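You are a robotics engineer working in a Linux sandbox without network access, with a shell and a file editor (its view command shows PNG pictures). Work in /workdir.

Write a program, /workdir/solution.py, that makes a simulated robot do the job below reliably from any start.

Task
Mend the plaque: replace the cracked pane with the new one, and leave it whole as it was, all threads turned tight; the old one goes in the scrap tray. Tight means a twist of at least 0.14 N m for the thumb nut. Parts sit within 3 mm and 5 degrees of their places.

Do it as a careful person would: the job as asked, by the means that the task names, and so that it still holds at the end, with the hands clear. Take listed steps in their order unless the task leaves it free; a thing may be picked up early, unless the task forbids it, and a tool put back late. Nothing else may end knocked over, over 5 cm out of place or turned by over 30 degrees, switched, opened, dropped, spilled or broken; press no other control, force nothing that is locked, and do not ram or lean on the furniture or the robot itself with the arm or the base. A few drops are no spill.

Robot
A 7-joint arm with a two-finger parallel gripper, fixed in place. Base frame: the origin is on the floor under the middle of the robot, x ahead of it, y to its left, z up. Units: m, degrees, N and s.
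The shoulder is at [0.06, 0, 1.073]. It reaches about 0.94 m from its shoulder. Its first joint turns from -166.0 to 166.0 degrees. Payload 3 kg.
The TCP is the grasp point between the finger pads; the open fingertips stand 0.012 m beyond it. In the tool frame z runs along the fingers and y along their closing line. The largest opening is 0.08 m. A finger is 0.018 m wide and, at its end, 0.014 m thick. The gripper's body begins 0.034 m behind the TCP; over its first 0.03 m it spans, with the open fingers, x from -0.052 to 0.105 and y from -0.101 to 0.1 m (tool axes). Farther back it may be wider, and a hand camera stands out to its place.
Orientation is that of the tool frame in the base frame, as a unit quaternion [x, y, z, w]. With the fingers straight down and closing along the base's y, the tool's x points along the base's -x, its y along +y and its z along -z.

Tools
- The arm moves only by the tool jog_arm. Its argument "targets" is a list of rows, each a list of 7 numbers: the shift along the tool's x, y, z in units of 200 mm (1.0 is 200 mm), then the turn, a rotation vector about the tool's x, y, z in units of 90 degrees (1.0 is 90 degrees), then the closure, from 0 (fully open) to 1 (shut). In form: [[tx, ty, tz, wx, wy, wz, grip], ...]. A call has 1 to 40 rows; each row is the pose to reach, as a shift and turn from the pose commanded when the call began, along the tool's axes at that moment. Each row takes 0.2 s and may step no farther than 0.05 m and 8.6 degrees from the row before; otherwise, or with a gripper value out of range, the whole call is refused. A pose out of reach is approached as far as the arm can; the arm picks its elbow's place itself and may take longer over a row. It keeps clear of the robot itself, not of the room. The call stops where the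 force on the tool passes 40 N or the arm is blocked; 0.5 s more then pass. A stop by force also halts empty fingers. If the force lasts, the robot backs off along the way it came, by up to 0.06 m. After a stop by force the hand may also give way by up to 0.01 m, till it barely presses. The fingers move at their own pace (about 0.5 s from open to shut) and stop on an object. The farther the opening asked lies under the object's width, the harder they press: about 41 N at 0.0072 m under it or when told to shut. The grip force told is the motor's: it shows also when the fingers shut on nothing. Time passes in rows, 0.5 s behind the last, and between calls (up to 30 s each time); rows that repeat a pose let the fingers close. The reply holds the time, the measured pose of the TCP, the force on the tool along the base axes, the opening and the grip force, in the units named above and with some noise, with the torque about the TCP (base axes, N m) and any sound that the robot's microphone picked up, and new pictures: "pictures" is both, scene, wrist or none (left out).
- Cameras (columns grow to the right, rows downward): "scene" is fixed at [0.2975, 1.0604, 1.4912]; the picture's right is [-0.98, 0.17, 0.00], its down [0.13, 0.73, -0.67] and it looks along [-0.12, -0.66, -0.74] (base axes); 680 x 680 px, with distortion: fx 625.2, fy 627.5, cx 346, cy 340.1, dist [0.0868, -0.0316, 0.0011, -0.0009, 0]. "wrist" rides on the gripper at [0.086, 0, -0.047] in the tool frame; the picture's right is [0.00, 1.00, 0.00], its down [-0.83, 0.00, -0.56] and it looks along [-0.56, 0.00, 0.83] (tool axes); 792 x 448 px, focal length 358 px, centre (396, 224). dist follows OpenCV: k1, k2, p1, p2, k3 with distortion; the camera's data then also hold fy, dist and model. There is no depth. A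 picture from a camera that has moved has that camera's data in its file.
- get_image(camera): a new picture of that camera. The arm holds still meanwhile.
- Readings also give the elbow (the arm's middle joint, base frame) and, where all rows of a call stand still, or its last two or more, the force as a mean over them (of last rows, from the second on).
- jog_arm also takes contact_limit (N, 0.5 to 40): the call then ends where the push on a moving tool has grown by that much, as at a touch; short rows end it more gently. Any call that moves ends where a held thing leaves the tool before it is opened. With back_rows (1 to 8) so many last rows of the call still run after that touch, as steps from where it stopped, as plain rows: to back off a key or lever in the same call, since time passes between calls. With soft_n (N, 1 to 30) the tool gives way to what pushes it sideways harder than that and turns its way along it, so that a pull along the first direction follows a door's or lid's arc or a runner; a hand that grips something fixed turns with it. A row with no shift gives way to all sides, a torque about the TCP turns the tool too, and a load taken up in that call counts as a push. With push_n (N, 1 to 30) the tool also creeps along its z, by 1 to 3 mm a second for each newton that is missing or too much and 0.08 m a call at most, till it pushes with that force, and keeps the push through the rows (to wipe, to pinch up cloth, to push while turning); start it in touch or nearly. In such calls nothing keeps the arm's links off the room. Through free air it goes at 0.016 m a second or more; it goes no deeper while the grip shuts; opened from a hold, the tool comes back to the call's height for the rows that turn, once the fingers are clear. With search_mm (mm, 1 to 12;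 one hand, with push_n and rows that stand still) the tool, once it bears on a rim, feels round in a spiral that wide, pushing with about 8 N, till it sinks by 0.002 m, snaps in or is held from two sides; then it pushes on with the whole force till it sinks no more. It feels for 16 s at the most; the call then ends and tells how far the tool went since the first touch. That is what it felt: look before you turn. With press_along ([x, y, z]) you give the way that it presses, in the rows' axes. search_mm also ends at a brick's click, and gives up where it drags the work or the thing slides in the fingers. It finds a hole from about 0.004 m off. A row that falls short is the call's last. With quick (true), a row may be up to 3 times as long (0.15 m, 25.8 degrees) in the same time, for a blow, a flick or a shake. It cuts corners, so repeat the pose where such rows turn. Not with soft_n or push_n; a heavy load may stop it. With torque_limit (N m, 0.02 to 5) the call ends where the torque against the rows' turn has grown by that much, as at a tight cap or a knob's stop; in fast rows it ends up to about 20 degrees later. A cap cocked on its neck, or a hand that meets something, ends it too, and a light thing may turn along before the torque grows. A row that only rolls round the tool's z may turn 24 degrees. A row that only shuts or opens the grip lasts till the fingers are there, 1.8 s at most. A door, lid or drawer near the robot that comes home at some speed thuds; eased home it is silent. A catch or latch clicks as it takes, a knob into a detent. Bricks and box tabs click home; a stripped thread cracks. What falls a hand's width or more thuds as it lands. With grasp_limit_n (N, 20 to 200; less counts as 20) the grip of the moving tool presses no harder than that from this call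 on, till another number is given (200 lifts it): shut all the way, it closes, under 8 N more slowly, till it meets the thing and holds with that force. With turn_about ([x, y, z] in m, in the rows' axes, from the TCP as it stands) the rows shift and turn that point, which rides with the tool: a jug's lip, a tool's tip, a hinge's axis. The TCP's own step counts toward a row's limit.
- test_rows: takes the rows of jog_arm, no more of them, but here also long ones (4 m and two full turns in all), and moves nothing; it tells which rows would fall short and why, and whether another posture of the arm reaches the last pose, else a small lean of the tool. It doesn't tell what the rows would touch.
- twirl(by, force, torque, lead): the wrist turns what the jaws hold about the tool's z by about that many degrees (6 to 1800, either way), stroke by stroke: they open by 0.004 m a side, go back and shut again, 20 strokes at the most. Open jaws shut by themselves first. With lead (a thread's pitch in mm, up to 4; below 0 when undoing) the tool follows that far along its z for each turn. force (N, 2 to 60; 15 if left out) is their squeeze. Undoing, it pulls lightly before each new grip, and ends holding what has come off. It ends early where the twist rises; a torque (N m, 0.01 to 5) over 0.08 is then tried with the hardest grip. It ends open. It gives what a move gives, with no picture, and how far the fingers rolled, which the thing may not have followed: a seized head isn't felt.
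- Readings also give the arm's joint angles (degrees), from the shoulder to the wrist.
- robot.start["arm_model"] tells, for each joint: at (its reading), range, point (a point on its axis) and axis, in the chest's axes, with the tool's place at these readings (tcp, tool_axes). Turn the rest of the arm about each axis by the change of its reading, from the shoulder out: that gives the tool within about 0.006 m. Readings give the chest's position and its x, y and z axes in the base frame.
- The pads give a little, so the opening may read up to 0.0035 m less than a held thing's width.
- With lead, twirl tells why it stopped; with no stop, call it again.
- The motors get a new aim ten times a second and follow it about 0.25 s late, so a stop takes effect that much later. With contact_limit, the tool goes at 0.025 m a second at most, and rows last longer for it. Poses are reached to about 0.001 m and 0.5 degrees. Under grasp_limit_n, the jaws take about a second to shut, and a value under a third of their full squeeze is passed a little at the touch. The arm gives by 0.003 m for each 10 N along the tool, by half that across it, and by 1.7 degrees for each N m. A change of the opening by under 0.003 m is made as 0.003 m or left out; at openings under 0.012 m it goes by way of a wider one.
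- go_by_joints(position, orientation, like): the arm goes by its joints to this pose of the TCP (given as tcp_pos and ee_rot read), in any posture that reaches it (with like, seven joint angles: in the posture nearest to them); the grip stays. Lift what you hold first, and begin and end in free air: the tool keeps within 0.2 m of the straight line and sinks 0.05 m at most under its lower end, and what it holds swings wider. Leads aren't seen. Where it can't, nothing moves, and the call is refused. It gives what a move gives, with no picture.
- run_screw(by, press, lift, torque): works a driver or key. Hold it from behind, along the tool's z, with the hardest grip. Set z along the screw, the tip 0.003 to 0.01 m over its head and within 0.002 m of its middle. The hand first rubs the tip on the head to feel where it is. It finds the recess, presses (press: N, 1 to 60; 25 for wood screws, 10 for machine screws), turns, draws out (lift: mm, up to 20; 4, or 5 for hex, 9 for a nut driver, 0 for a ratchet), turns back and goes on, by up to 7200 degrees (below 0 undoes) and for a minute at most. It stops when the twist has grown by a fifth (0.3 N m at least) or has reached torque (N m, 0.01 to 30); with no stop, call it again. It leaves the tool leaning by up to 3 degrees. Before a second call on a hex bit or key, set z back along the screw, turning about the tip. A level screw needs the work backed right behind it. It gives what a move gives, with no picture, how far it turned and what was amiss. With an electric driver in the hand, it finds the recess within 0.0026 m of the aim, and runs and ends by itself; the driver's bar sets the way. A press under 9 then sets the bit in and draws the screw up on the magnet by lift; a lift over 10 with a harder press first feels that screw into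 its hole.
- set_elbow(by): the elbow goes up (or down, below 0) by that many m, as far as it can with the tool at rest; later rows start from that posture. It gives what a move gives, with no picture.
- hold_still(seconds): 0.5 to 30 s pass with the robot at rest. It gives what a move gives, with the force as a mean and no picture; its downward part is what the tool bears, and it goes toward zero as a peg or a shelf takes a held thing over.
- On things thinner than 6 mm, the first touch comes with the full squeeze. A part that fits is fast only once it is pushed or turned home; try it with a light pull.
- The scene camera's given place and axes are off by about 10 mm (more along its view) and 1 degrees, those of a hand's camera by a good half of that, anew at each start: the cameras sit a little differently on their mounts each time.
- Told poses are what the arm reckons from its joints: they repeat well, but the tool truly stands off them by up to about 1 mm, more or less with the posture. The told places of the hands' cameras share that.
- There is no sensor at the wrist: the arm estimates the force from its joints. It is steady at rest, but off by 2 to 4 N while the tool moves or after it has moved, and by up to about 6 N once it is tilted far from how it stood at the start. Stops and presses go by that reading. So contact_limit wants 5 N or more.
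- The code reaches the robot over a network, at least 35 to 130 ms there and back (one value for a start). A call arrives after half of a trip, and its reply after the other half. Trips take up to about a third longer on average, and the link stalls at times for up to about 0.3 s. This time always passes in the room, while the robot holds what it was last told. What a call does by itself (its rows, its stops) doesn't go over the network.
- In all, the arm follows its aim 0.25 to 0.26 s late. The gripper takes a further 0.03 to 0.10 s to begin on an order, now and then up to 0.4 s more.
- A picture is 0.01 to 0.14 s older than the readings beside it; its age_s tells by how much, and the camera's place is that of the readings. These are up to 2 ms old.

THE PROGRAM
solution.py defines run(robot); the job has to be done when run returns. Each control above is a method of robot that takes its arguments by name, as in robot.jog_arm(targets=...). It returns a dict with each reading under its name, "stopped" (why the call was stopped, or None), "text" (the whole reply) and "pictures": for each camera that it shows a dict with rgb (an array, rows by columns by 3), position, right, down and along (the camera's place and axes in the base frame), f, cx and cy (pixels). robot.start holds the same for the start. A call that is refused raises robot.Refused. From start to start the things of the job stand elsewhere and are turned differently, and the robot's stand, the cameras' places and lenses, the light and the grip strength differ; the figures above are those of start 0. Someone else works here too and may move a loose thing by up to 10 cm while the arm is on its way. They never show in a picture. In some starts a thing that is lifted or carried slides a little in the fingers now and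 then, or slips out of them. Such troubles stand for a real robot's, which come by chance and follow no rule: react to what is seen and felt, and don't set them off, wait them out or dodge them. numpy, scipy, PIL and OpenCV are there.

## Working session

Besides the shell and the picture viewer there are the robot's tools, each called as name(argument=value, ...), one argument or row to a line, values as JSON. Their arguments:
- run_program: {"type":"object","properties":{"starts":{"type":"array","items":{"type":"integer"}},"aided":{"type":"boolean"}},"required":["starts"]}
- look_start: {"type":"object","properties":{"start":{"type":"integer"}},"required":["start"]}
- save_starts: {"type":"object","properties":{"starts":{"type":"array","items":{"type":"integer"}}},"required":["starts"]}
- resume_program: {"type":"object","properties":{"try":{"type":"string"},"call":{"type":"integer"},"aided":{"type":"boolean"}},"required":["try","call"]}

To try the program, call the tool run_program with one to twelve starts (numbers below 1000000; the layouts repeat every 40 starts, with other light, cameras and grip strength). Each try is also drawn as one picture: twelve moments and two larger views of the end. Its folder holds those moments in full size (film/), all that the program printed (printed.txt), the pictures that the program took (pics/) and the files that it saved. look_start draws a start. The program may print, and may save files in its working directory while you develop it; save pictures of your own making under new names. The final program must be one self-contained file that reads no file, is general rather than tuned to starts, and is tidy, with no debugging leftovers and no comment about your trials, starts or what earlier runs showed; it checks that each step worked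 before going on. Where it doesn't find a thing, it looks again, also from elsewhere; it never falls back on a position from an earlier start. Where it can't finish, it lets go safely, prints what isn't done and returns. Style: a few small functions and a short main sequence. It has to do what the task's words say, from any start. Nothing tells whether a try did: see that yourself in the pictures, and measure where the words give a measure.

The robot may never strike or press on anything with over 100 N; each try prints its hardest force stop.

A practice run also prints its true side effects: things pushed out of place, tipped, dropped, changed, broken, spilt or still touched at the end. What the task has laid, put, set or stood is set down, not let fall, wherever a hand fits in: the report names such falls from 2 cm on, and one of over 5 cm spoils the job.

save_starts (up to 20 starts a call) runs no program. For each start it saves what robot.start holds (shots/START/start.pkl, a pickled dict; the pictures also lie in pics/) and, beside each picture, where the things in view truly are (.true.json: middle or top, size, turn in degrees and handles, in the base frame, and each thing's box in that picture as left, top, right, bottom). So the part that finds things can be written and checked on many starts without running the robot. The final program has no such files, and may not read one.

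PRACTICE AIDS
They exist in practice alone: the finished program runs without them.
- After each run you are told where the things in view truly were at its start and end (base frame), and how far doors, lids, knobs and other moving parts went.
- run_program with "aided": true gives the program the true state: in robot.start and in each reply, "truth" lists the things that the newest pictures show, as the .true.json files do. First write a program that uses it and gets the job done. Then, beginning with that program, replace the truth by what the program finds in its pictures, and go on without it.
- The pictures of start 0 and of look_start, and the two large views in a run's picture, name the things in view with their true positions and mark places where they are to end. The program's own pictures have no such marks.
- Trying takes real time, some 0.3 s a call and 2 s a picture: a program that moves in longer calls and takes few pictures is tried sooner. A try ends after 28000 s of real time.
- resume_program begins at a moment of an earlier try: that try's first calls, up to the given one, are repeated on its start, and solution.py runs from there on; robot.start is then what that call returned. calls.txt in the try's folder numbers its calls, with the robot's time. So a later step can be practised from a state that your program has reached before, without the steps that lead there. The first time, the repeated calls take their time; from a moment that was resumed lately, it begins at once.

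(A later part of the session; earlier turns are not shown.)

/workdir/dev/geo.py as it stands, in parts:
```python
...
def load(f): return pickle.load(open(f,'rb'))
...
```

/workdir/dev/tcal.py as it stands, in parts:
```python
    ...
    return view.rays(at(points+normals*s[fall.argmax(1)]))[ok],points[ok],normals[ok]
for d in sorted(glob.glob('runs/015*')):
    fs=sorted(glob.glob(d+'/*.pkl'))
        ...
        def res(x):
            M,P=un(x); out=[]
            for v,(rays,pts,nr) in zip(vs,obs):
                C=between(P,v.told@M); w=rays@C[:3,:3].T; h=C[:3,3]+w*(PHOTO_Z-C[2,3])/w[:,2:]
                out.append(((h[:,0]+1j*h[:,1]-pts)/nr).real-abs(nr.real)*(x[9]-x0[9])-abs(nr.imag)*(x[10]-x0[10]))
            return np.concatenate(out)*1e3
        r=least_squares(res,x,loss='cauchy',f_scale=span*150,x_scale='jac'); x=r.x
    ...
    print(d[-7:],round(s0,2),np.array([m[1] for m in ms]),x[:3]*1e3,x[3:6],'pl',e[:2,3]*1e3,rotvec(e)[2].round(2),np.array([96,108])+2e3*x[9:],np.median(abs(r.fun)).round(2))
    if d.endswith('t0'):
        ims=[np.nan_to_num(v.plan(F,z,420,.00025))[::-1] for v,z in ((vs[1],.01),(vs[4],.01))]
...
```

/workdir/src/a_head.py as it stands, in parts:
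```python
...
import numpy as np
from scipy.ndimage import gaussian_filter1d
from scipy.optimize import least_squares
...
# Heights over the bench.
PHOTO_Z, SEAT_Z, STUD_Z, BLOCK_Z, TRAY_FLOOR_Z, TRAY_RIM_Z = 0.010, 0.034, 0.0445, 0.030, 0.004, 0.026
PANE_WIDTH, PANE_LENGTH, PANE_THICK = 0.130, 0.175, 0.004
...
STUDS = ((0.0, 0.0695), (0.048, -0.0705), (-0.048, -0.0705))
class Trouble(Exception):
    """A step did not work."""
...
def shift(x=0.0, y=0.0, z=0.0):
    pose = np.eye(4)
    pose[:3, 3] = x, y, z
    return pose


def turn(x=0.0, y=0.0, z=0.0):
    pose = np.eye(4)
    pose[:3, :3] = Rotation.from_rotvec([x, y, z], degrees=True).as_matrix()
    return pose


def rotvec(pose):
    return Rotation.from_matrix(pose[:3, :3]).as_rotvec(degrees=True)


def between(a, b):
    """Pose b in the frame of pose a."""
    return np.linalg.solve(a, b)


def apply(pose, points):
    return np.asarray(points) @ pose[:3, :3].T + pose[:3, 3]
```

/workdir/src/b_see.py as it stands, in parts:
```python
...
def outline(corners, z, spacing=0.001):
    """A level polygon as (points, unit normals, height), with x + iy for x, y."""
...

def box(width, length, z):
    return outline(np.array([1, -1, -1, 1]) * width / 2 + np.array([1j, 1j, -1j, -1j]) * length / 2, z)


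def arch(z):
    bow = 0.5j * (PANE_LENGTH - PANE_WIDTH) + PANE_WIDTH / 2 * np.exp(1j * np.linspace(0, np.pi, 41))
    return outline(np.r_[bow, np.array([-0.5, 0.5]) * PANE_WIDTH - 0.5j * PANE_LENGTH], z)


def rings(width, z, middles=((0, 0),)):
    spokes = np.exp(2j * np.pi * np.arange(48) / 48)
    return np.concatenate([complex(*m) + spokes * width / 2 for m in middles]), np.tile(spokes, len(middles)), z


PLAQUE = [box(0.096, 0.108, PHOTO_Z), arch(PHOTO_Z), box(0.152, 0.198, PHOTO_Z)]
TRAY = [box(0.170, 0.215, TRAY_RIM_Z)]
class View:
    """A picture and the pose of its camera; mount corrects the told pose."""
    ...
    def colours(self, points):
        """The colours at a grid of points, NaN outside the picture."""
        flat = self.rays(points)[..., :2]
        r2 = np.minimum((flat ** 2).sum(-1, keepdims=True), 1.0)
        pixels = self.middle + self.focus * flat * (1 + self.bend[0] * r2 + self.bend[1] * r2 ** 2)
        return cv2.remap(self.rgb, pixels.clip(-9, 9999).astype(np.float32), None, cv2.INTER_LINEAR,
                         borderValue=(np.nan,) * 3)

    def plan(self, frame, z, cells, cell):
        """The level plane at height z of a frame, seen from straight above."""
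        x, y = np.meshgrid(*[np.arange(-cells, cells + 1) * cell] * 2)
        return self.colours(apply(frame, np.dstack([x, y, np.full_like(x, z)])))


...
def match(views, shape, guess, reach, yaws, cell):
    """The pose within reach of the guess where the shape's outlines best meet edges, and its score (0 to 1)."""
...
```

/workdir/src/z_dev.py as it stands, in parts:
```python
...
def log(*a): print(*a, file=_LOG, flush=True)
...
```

View /workdir/pics/o.png

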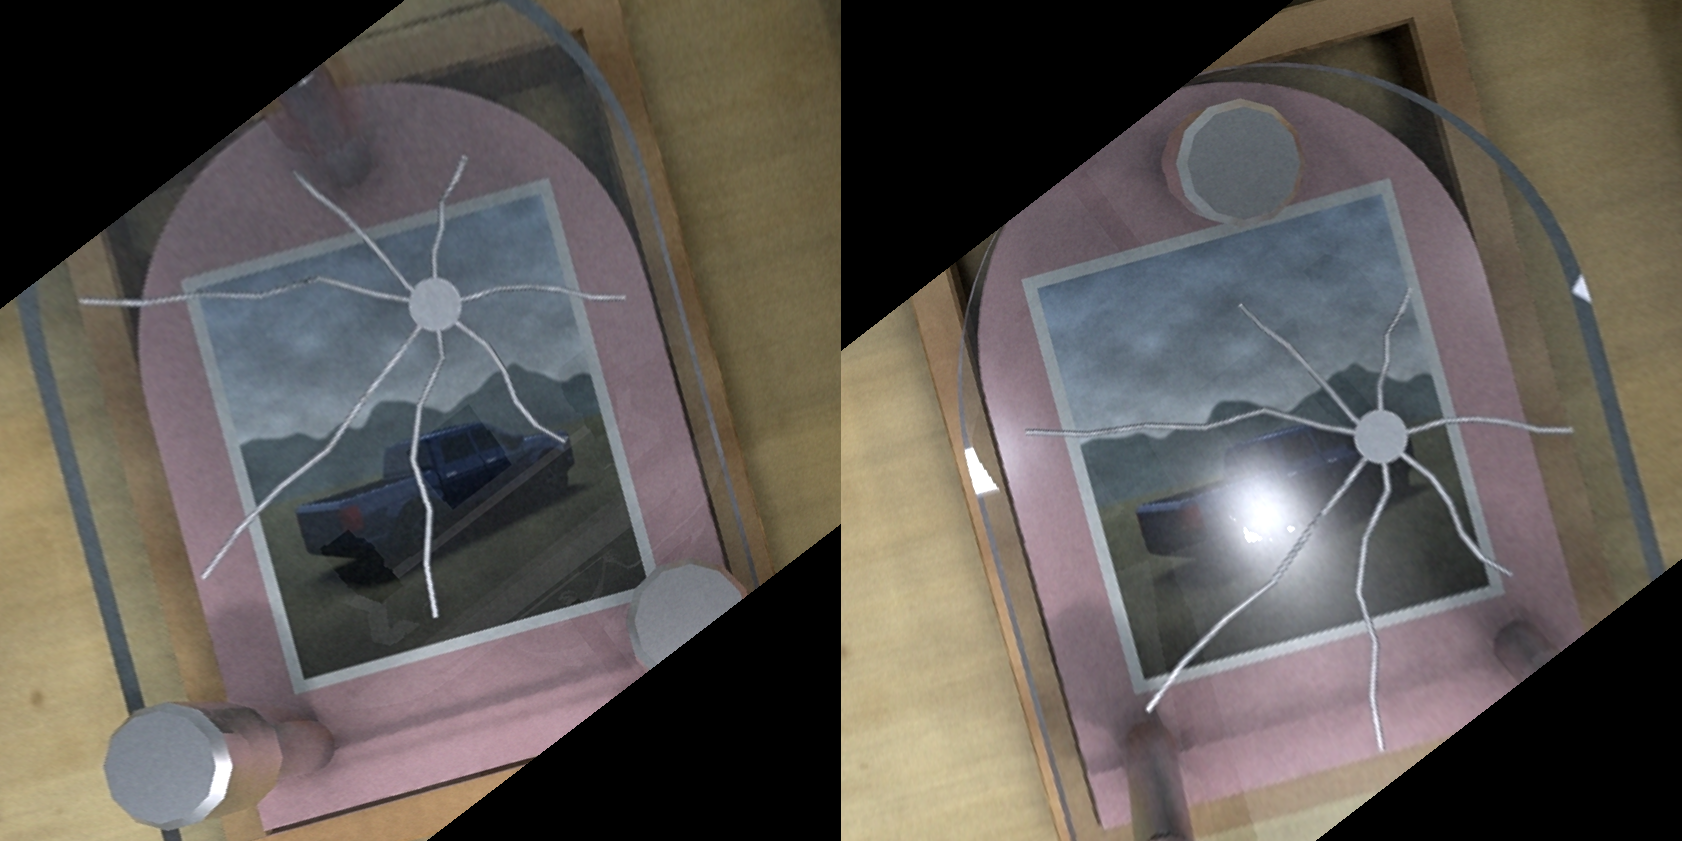

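```bash
cd /workdir && python3 - <<'E'
s=open('dev/tcal.py').read()
s=s.replace("return np.concatenate(out)*1e3","return np.r_[np.concatenate(out)*1e3,np.repeat(rotvec(between(F,P))[2]*.1,100)]")
s=s.replace("for d in sorted","PLAQUE=[box(.096,.108,.01),box(.09,.102,.01)]\nALL=[]\nfor d in sorted")
s=s[:s.index("    if d.endswith")]+"""    ALL.append((d,M,vs,F))
pickle.dump({d:M for d,M,_,_ in ALL},open('/tmp/mounts.pkl','wb'))
ims=[np.nanmedian([v.plan(F,z,440,.00025) for _,_,vs,F in ALL for v in vs[1:]],0) for z in (.01,.008,.053)]
cv2.imwrite('pics/o.png',(np.nan_to_num(np.hstack(ims[::2]))[::-1,:,::-1]*1.3).clip(0,255).astype(np.uint8))
from scipy.signal import find_peaks
for im in ims[:2]:
  for prof in (im[300:400].mean(0),im[:,400:480].mean(1),im[:,240:260].mean(1)):
    g=np.linalg.norm(np.gradient(prof,axis=0),axis=1); pk=find_peaks(g,1.8,distance=3)[0]; print([( (int(p)-440)/4,round(float(g[p]))) for p in pk])
im=ims[2]
for x,y in STUDS:
  i,j=int(round(440+y*4000)),int(round(440+x*4000))
  for prof in (im[i-3:i+4,j-60:j+61].mean(0),im[i-60:i+61,j-3:j+4].mean(1)):
    g=np.linalg.norm(np.gradient(prof,axis=0),axis=1); pk=find_peaks(g,3,distance=3)[0]; print([( (int(p)-60)/4,round(float(g[p]))) for p in pk])
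"""
open('dev/tcal2.py','w').write(s)
E
python3 dev/tcal2.py 2>&1 | grep -v -i warn
```

```text
  ims=[np.nanmedian([v.plan(F,z,440,.00025) for _,_,vs,F in ALL for v in vs[1:]],0) for z in (.01,.008,.053)]
_start0 0.85 [0.86 0.69 0.68 0.7  0.67] [-1.53 -4.41  3.83] [-0.03  0.31 -0.47] pl [-0.04 -3.33] 0.67 [ 95.66 107.55] 0.1
start13 0.86 [0.88 0.81 0.82 0.64 0.75] [2.71 0.69 3.87] [-0.04  0.09 -0.33] pl [-1.26 -2.45] -0.13 [ 95.71 107.58] 0.08
start14 0.85 [0.88 0.83 0.84 0.75 0.75] [ 2.42 -5.9  -1.09] [-0.03 -0.42 -0.08] pl [-0.43 -3.2 ] 0.02 [ 96.04 107.96] 0.09
start16 0.86 [0.84 0.7  0.7  0.56 0.67] [0.07 0.55 5.14] [ 0.52 -0.02 -0.19] pl [ 0.23 -2.04] -0.2 [ 96.   107.87] 0.1
start19 0.84 [0.88 0.8  0.79 0.72 0.79] [ 4.3  -0.47  3.37] [-0.21 -0.22 -0.33] pl [-0.26 -2.66] 0.06 [ 96.04 107.96] 0.1
start23 0.82 [0.78 0.56 0.57 0.48 0.59] [ 2.24 -7.27  5.61] [-0.27 -0.61  0.14] pl [-0.41 -2.29] -0.11 [ 95.99 107.88] 0.09
start27 0.8 [0.7  0.48 0.46 0.58 0.48] [ 7.87 -1.19 -5.88] [ 0.28 -0.63 -0.43] pl [-0.34 -2.69] -0.02 [100.56 113.83] 0.13
start35 0.84 [0.82 0.62 0.61 0.66 0.57] [ 6.06  5.05 11.86] [-0.13  0.28  0.49] pl [-0.16 -2.61] -0.02 [ 95.93 107.89] 0.09
start38 0.84 [0.89 0.85 0.86 0.77 0.82] [-4.76 -4.23 -1.95] [ 0.01  0.83 -0.15] pl [ 0.73 -2.68] 0.22 [ 96.12 108.03] 0.09
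_start5 0.85 [0.88 0.81 0.81 0.79 0.75] [-2.21 -2.16  1.31] [ 0.2  -0.4   0.46] pl [-1.8  -2.57] -0.08 [ 96.18 108.06] 0.08
_start7 0.84 [0.86 0.79 0.84 0.66 0.71] [-3.79 -6.65 -0.28] [0.01 0.47 0.26] pl [-0.78 -3.51] 0.2 [ 95.75 107.58] 0.09
[(-89.25, 2), (-86.0, 2), (-85.0, 2), (-81.5, 2), (-67.5, 2), (-65.0, 10), (-64.25, 5), (-48.25, 6), (-46.75, 3), (-45.0, 31), (-35.75, 4), (35.25, 2), (43.5, 2), (44.75, 35), (46.0, 2), (47.75, 10), (63.0, 3), (64.5, 10), (65.5, 2), (66.75, 3), (81.25, 2), (82.0, 3), (84.0, 3)]
[(-108.25, 5), (-107.5, 3), (-106.75, 3), (-104.75, 3), (-98.25, 3), (-94.75, 2), (-93.75, 4), (-89.5, 2), (-88.75, 2), (-88.0, 9), (-87.25, 6), (-57.0, 9), (-53.5, 33), (-33.25, 2), (-32.25, 2), (-14.25, 2), (-11.5, 3), (-3.25, 8), (-2.5, 3), (2.25, 3), (3.25, 3), (4.5, 2), (6.25, 2), (7.5, 4), (11.75, 2), (48.0, 8), (51.5, 5), (86.25, 2), (87.0, 2), (103.25, 3), (104.0, 4), (105.25, 7), (106.0, 3), (106.75, 5)]
[(-108.5, 5), (-107.75, 4), (-106.5, 3), (-104.25, 3), (-103.5, 5), (-100.5, 3), (-98.75, 2), (-95.25, 2), (-89.75, 4), (-88.25, 7), (-87.0, 3), (-78.5, 2), (-77.5, 2), (-62.5, 2), (-61.25, 2), (-60.0, 2), (-56.75, 5), (49.75, 2), (51.75, 5), (64.75, 2), (65.5, 3), (66.75, 3), (67.5, 2), (79.75, 2), (80.75, 2), (83.25, 7), (84.25, 2), (85.25, 6), (87.0, 3), (90.25, 4), (96.75, 3), (102.75, 4), (104.25, 2), (105.5, 2), (106.25, 2)]
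[(-91.25, 2), (-87.75, 2), (-67.75, 3), (-66.5, 6), (-65.75, 8), (-65.0, 3), (-49.75, 5), (-49.0, 4), (-48.0, 2), (-45.75, 25), (-44.25, 2), (-36.5, 3), (45.25, 27), (47.75, 4), (48.5, 6), (64.25, 4), (65.5, 6), (82.75, 3), (85.5, 2)]
[(-108.75, 3), (-107.75, 4), (-106.0, 2), (-105.25, 3), (-99.25, 2), (-95.75, 2), (-94.75, 3), (-90.0, 2), (-88.5, 6), (-59.75, 2), (-58.75, 2), (-57.5, 6), (-56.5, 7), (-55.25, 5), (-53.5, 24), (-33.5, 2), (-32.75, 2), (-4.0, 5), (-3.25, 4), (-2.0, 2), (2.25, 4), (3.25, 2), (4.5, 3), (6.25, 3), (7.75, 4), (48.25, 3), (49.25, 5), (51.75, 2), (52.5, 4), (87.5, 2), (88.25, 2), (104.75, 4), (105.5, 2), (106.75, 5), (107.5, 4)]
[(-109.5, 4), (-108.0, 2), (-105.5, 3), (-104.75, 3), (-101.5, 2), (-90.0, 3), (-88.25, 6), (-77.75, 2), (-61.5, 3), (-57.75, 4), (50.75, 3), (51.75, 4), (52.5, 4), (67.0, 2), (68.25, 2), (69.75, 2), (81.0, 3), (82.5, 3), (85.75, 7), (86.75, 4), (88.5, 3), (93.0, 4), (98.5, 4), (104.5, 6), (106.0, 2), (107.5, 3)]
[(-12.0, 5), (-10.75, 3), (-9.75, 3), (-7.75, 8), (13.75, 4)]
[(-13.5, 10), (-11.25, 5), (7.0, 4)]
[(-12.25, 5), (-10.25, 6), (-8.75, 32), (-7.5, 4), (3.5, 3), (5.0, 13), (5.75, 6), (7.25, 11), (8.75, 11), (10.0, 12), (11.5, 7)]
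[(-14.75, 4), (-10.5, 4), (-9.25, 4), (-8.25, 8), (-7.5, 22), (-6.75, 21), (-6.0, 3), (-3.25, 7), (-2.25, 11), (10.5, 30), (11.5, 6), (14.0, 3)]
[(-12.25, 3), (-10.0, 6), (-8.5, 3), (8.5, 9), (12.75, 12)]
[(-11.0, 5), (-10.0, 3), (-8.75, 9), (-7.5, 5), (8.5, 4), (9.75, 8), (10.75, 7), (11.5, 3), (12.25, 4), (13.5, 4)]
```

View /workdir/pics/o.png

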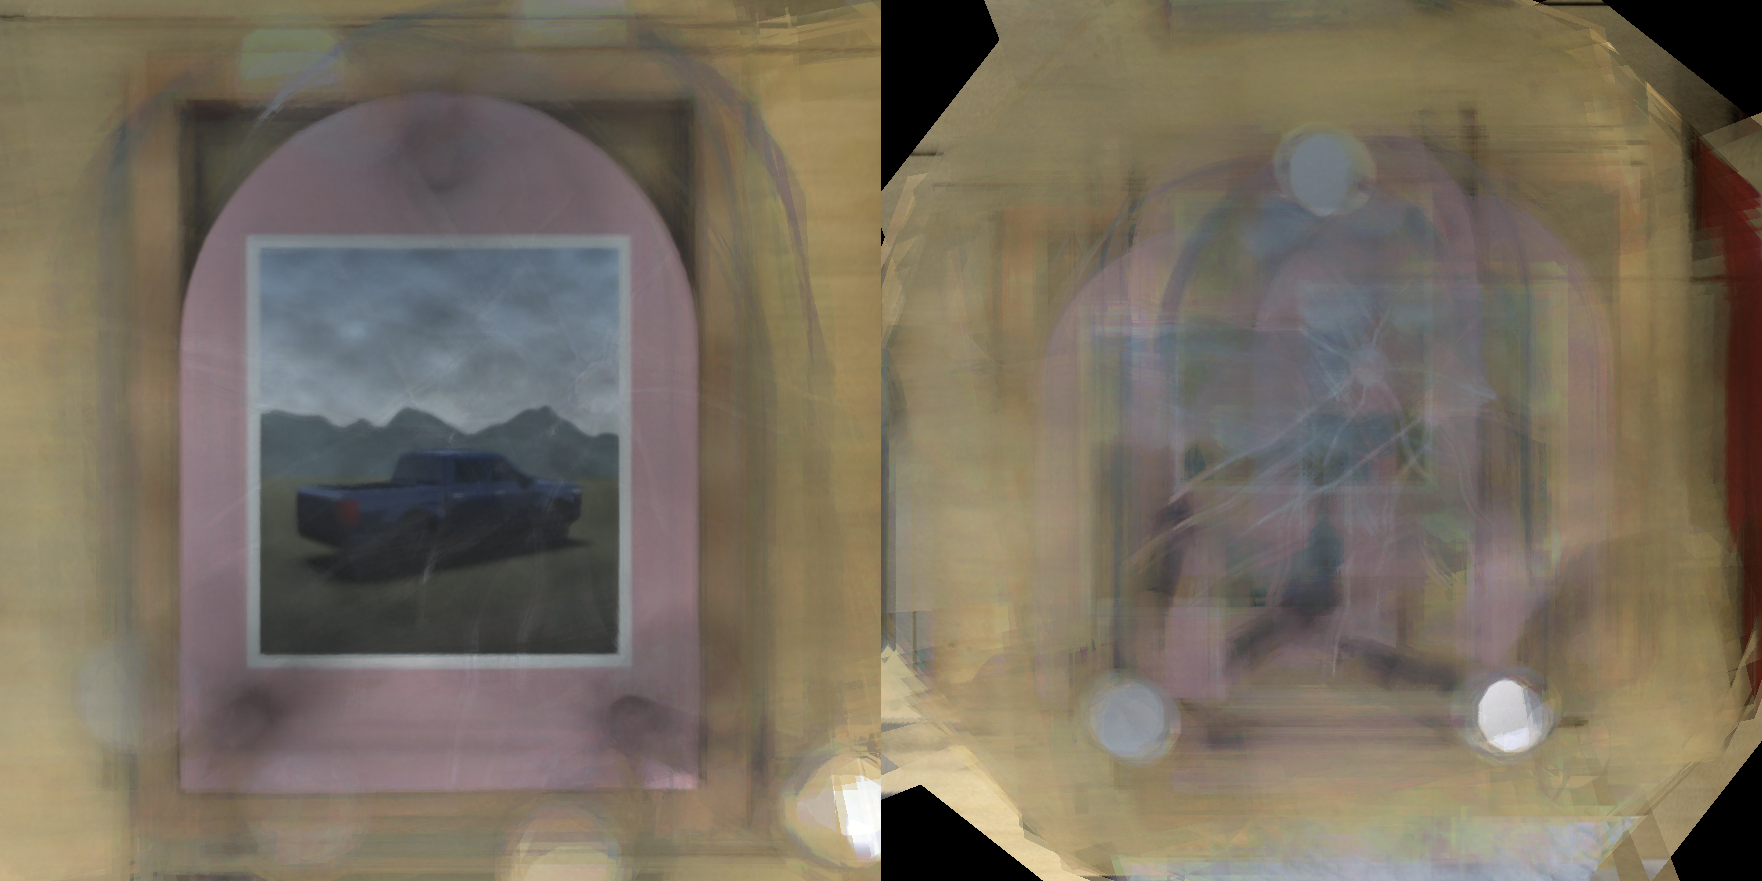

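```bash
cd /workdir && cat >> src/b_see.py <<'E'

def border_sightings(view, plaque, reach):
    """Rays to the middle of the photo's white border, each with the point and normal that it stands for."""
    points, normals, z = BORDER

    def lifted(flat):
        return apply(plaque, np.stack([flat.real, flat.imag, np.full(flat.shape, z)], -1))

    across = np.arange(-reach - 0.0015, reach + 0.0015, 0.0001)
    green = view.colours(lifted(points[:, None] + normals[:, None] * across))[..., 1]
    rise = np.tanh(60 * gaussian_filter(np.log(green + 20), (2, 4), order=(0, 1)))
    stripe = rise[:, :-30] - rise[:, 30:]
    seen = np.isfinite(stripe).all(1)
    return view.rays(lifted(points + normals * across[15 + stripe.argmax(1)]))[seen], points[seen], normals[seen]


def fit_photo(views, guess, mount=None):
    """The plaque's pose, the camera's mount (fitted too, unless given) and the share of the border that fits."""
    def unpack(x):
        return guess @ shift(*x[:2] / 1e3) @ turn(z=x[2]), shift(*x[3:6] / 1e3) @ turn(*x[6:]) if mount is None else mount

    def misses_mm(x):
        plaque, fix = unpack(x)
        misses = []
        for view, (rays, points, normals) in zip(views, sightings):
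            camera = between(plaque, view.told @ fix)
            ways = rays @ camera[:3, :3].T
            hits = camera[:3, 3] + ways * (PHOTO_Z - camera[2, 3]) / ways[:, 2:]
            misses.append(((hits[:, 0] + 1j * hits[:, 1] - points) / normals).real * 1e3)
        return np.concatenate(misses)

    frames = [match([view], PHOTO, guess, 0.025, range(-4, 5, 2), 0.001)[0] for view in views]
    x = np.zeros(9 if mount is None else 3)
    for reach in (0.007, 0.003, 0.0015):
        sightings = [border_sightings(view, frame, reach) for view, frame in zip(views, frames)]
        if sum(len(rays) for rays, _, _ in sightings) < 150 * len(views):
            raise Trouble("the plaque is not in view")
        x = least_squares(misses_mm, x, loss="soft_l1" if reach > 0.005 else "cauchy", f_scale=200 * reach).x
        plaque, fix = unpack(x)
        frames = [plaque] * len(views)
        for view in views:
            view.pose = view.told @ fix
    return plaque, fix, np.mean(abs(misses_mm(x)) < 0.5)

E
python3 - <<'E'
s=open('/workdir/src/b_see.py').read()
s=s.replace('''def box(width, length, z):
    return outline(np.array([1, -1, -1, 1]) * width / 2 + np.array([1j, 1j, -1j, -1j]) * length / 2, z)''','''def box(width, length, z, y=0.0):
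    return outline(np.array([1, -1, -1, 1]) * width / 2 + 1j * (np.array([1, 1, -1, -1]) * length / 2 + y), z)''')
s=s.replace('''PLAQUE = [box(0.096, 0.108, PHOTO_Z), arch(PHOTO_Z), box(0.152, 0.198, PHOTO_Z)]''','''BORDER = box(0.093, 0.105, PHOTO_Z, y=-0.0025)
PHOTO = [box(0.096, 0.108, PHOTO_Z, y=-0.0025), box(0.090, 0.102, PHOTO_Z, y=-0.0025)]
PLAQUE = PHOTO + [arch(PHOTO_Z), box(0.152, 0.198, PHOTO_Z)]''')
open('/workdir/src/b_see.py','w').write(s)
s=open('/workdir/src/a_head.py').read().replace('gaussian_filter1d','gaussian_filter'); open('/workdir/src/a_head.py','w').write(s)
E
cat > dev/tcal3.py <<'E'
import sys,pickle,json,time,glob,warnings
warnings.simplefilter('ignore')
exec(open('src/a_head.py').read()+open('src/b_see.py').read())
np.set_printoptions(precision=2,suppress=True,linewidth=190)
MM={};ALL=[]
for d in sorted(glob.glob('runs/015*')):
    fs=sorted(glob.glob(d+'/*.pkl'))
    if not fs: continue
    pics=[pickle.load(open(f,'rb')) for f in fs]; F=pics[0]['F']
    vs=[View(pics[k],rows=345) for k in (0,1,2,3,4,5,8)]
    G,s0=match(vs[:1],PLAQUE,F@shift(.02,.01),.05,range(-6,7,2),.002); t0=time.time()
    P,M,sh=fit_photo(vs,G); e=between(F,P); MM[d]=(P,M); t0=time.time()-t0
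    zs=np.arange(.046,.058,.0005); ms=[match(vs[1:5],[rings(.019,z,STUDS)],P,.003,[0],.00025) for z in zs]; k=np.argmax([m[1] for m in ms])
    print(d[-7:],round(s0,2),M[:3,3]*1e3,rotvec(M),'pl',e[:2,3]*1e3,rotvec(e)[2].round(2),sh.round(2),round(t0,1),'nut',zs[k].round(4),round(ms[k][1],2),between(P,ms[k][0])[:2,3]*1e3)
    ALL+=[(v,P,zs[k]) for v in vs[1:5]]
pickle.dump(MM,open('/tmp/mounts.pkl','wb'))
z=np.median([a[2] for a in ALL])
ims=[np.nanmedian([v.plan(P@shift(*s),z,150,.0001) for v,P,_ in ALL],0) for s in STUDS]
for im in ims: im[150,::4]=255; im[::4,150]=255
cv2.imwrite('pics/o.png',(np.nan_to_num(np.hstack(ims))[::-1,:,::-1]*1.3).clip(0,255).astype(np.uint8))
E
python3 dev/tcal3.py
```

```text
_start0 0.61 [-1.2  -4.25  3.12] [0.02 0.16 0.  ] pl [-0.07 -0.85] 0.05 0.91 0.3 nut 0.051 0.43 [0.  0.5]
start13 0.57 [2.35 0.51 3.12] [-0.1   0.22 -0.56] pl [-1.23 -0.11] 0.1 0.98 0.2 nut 0.051 0.44 [-0.    0.25]
start14 0.6 [ 1.89 -5.52 -1.16] [ 0.09 -0.26 -0.05] pl [-0.49 -0.83] 0.03 0.92 0.2 nut 0.051 0.41 [0.25 0.75]
start16 0.58 [-0.42  0.3   4.87] [ 0.44  0.16 -0.44] pl [0.24 0.43] 0.08 1.0 0.2 nut 0.051 0.4 [-0.    0.25]
start19 0.57 [ 4.63 -1.11  3.29] [-0.39 -0.33 -0.38] pl [-0.11 -0.15] 0.04 0.95 0.2 nut 0.051 0.45 [-0.25  0.25]
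start23 0.54 [ 2.04 -7.45  5.32] [-0.33 -0.53 -0.  ] pl [-0.38  0.15] 0.07 0.97 0.2 nut 0.051 0.4 [-0.    0.25]
start27 0.55 [ 3.63 -3.73  8.46] [ 0.63  0.03 -0.09] pl [-0.01 -0.28] -0.01 0.98 0.3 nut 0.051 0.41 [0.   0.25]
start35 0.57 [ 5.99  4.79 11.52] [-0.23  0.33  0.39] pl [-0.15 -0.13] 0.05 0.98 0.2 nut 0.051 0.39 [0. 0.]
start38 0.58 [-3.29 -4.57 -2.11] [-0.11  0.36  0.2 ] pl [ 0.92 -0.21] -0.37 0.93 0.3 nut 0.051 0.43 [-0.25  0.5 ]
_start5 0.57 [-2.5  -2.25  1.29] [ 0.17 -0.29  0.31] pl [-1.8  -0.16] 0.09 0.95 0.2 nut 0.051 0.43 [0.   0.25]
_start7 0.57 [-3.6  -6.54 -0.95] [0.05 0.38 0.56] pl [-0.84 -1.14] -0.11 0.97 0.3 nut 0.051 0.36 [0.25 0.75]
```

View /workdir/pics/o.png

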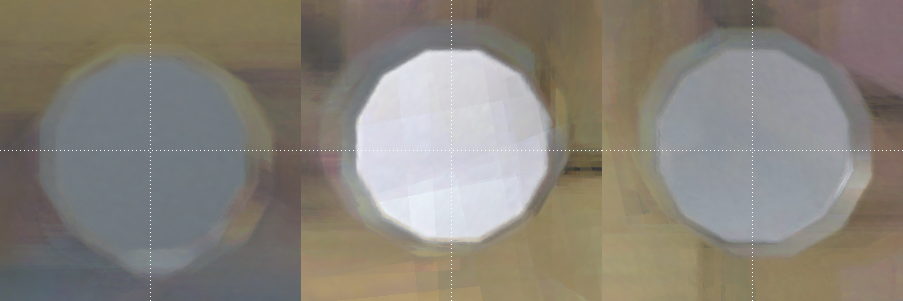

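```bash
cd /workdir && sed -i 's/= 0.010, 0.034/= 0.012, 0.034/' src/a_head.py && sed -i 's/y=-0.0025/y=-0.0028/g' src/b_see.py && python3 dev/tcal3.py >/dev/null && cat > dev/tp.py <<'E'
import sys,pickle,json,time,glob,warnings
warnings.simplefilter('ignore')
exec(open('src/a_head.py').read()+open('src/b_see.py').read())
np.set_printoptions(precision=2,suppress=True,linewidth=190)
MM=pickle.load(open('/tmp/mounts.pkl','rb')); A=[];Bv=[];C=[]
def pane(z): return [s for h in (z,z+.004) for s in (arch(h),rings(.008,h,STUDS))]
for d,(P,M) in MM.items():
    pics=[pickle.load(open(f,'rb')) for f in sorted(glob.glob(d+'/*.pkl'))]; vs=[View(p,M,rows=345) for p in pics]
    out=[]
    T,s=match(vs[5:7],TRAY,P@shift(.25,.013)@turn(z=1.3),.1,range(-30,31,3),.002); T,s=match(vs[5:7],TRAY,T,.005,np.arange(-2,2.1,.5),.001); e=between(P@shift(.24),T)
    out+=['T',e[:2,3]*1e3,rotvec(e)[2].round(2),round(s,2)]
    for sel in ((7,8,9,10),(7,10),(8,9)):
        V=[vs[k] for k in sel]; t0=time.time()
        G,s1=match(V,pane(.03),P@shift(-.1933,.0171)@turn(z=1.3),.06,range(-15,16,2),.001)
        G,s=match(V,pane(.03),G,.003,np.arange(-1.5,1.6,.25),.0004); e=between(P@shift(-.2),G)
        out+=['|',e[:2,3]*1e3,rotvec(e)[2].round(2),round(s1,2),round(s,2)]
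    print(d[-4:],*out,round(time.time()-t0,1))
    A+=[v.plan(P,.009,220,.0005) for v in vs[:5]]; Bv+=[v.plan(P@shift(-.2),.032,220,.0005) for v in vs[7:]]; C+=[v.plan(P@shift(.24),.026,220,.00055) for v in vs[5:7]]
cv2.imwrite('pics/o.png',(np.nan_to_num(np.vstack([np.hstack([np.nanmedian(x,0) for x in (A,Bv,C)]),np.hstack(Bv[-3:])]))[::-1,:,::-1]*1.3).clip(0,255).astype(np.uint8))
E
python3 dev/tp.py
```

```text
art0 T [-0.68 -1.25] -0.2 0.7 | [ 0.49 -0.05] 0.05 0.6 0.64 | [ 0.89 -0.05] -0.2 0.58 0.63 | [ 0.49 -0.05] 0.05 0.61 0.66 0.6
rt13 T [ 0.3  -0.22] -0.2 0.7 | [-0.11 -0.47] 0.05 0.59 0.66 | [-0.11 -0.07] 0.05 0.55 0.63 | [-0.11 -0.47] 0.05 0.63 0.69 0.6
rt14 T [-0.7  -0.25] -0.2 0.72 | [ 0.09 -0.05] 0.05 0.6 0.65 | [0.07 0.55] -0.2 0.56 0.64 | [ 0.09 -0.05] 0.05 0.65 0.72 0.6
rt16 T [-0.7  -0.25] 0.3 0.69 | [-0.31  0.34] 0.05 0.59 0.65 | [0.09 0.35] -0.2 0.54 0.6 | [-0.51  0.32] 0.3 0.64 0.71 0.6
rt19 T [ 0.3  -0.22] 0.3 0.68 | [-0.31 -0.06] 0.05 0.57 0.62 | [-0.31 -0.06] 0.05 0.51 0.55 | [-0.31 -0.06] 0.3 0.62 0.69 0.6
rt23 T [ 0.3  -0.22] 0.3 0.71 | [-0.31 -0.06] 0.05 0.58 0.6 | [-0.53  0.52] 0.05 0.53 0.57 | [ 0.09 -0.05] 0.05 0.66 0.68 0.6
rt27 T [-0.7  -0.25] 0.3 0.69 | [-0.11 -0.47] 0.05 0.58 0.63 | [-0.11 -0.47] 0.05 0.54 0.59 | [-0.09 -0.27] 0.05 0.62 0.67 0.6
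rt35 T [ 0.3  -0.22] 0.3 0.66 | [-0.31 -0.46] 0.05 0.57 0.65 | [-0.31 -0.06] 0.05 0.54 0.63 | [-0.11 -0.07] 0.05 0.61 0.67 0.6
rt38 T [0.27 0.78] 0.3 0.72 | [ 0.11 -1.05] 0.05 0.61 0.65 | [ 0.11 -1.05] -0.2 0.58 0.62 | [-0.27 -1.26] 0.05 0.66 0.68 0.6
art5 T [12.06  8.04] 5.3 0.72 | [ 0.09 -0.45] 0.05 0.6 0.67 | [ 0.09 -0.45] 0.05 0.55 0.62 | [ 0.11 -0.25] 0.05 0.66 0.7 0.6
art7 T [-0.7  -0.25] 0.3 0.73 | [ 0.11 -0.65] 0.05 0.64 0.67 | [ 0.11 -1.05] -0.2 0.58 0.64 | [ 0.11 -0.65] 0.05 0.7 0.7 0.6
```

View /workdir/pics/o.png

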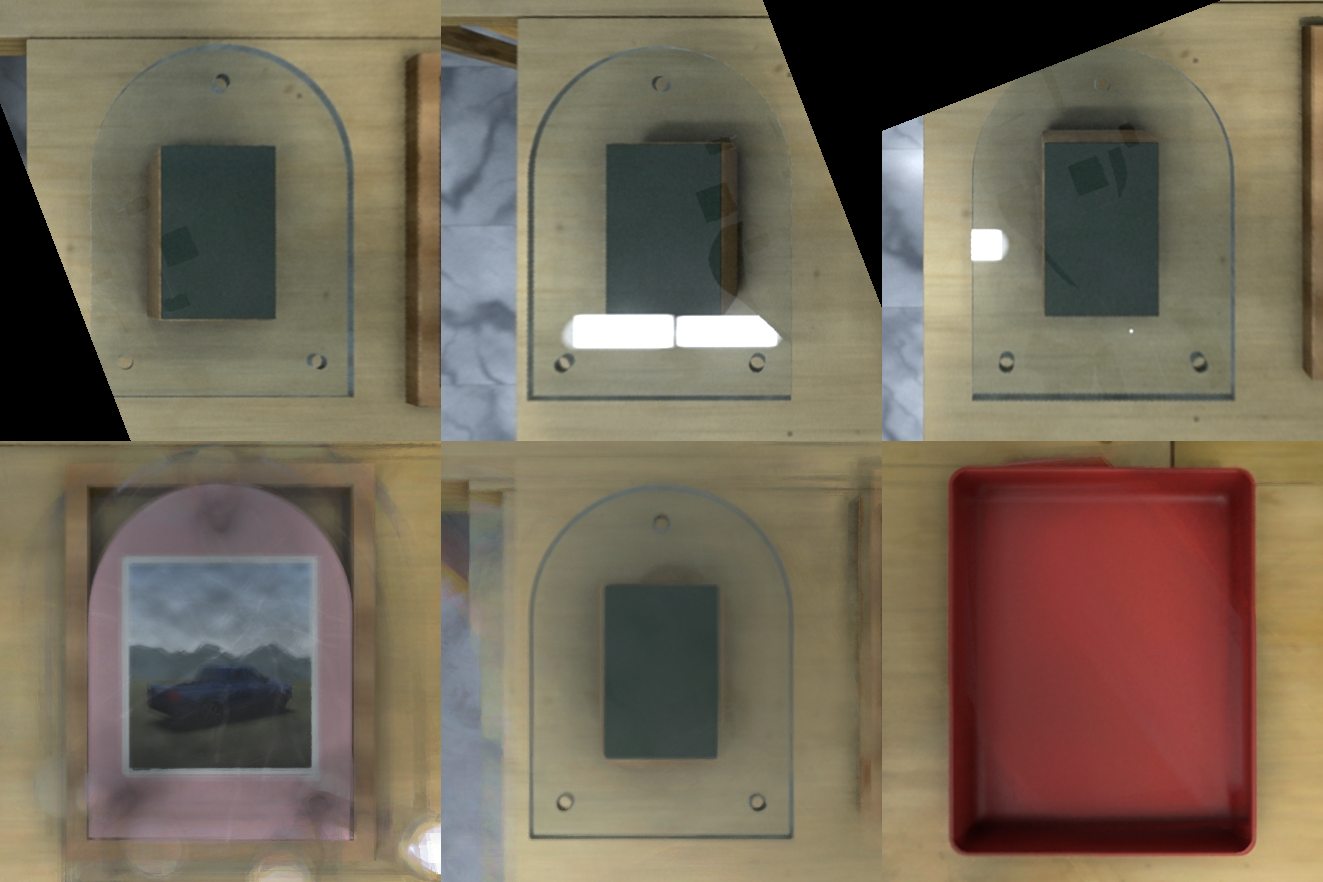

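```bash
cd /workdir && python3 - <<'E'
import json
exec(open('src/a_head.py').read())
np.set_printoptions(precision=0,suppress=True)
for k in range(40):
    tr=json.load(open(f'shots/{k}/pics/000_scene.true.json'))['things']
    t=[t for t in tr if t['name']=='cracked pane'][0]; T=shift(*t['centre'][:2],.72)@turn(z=t['yaw'])
    t=[t for t in tr if t['name']=='scrap'][0]; e=between(T,shift(*t['top'][:2],.72)@turn(z=t['yaw']))
    t=[t for t in tr if t['name']=='new pane'][0]; n=between(T,shift(*t['centre'][:2],.72)@turn(z=t['yaw']))
    if abs(e[0,3]-.24)+abs(e[1,3])>.003 or abs(n[0,3]+.2)+abs(n[1,3])>.003: print(k,e[:2,3]*1e3,rotvec(e)[2].round(),n[:2,3]*1e3,apply(e,[[-.085,-.06,0],[-.085,.06,0]])[:,0]*1e3)
E
```

```text
1 [255.  30.] 7.0 [-200.   -1.] [178. 164.]
3 [260.   9.] 9.0 [-199.    0.] [185. 166.]
5 [252.   9.] 5.0 [-200.    0.] [173. 162.]
6 [238.   2.] 0.0 [-201.   -0.] [153. 153.]
```

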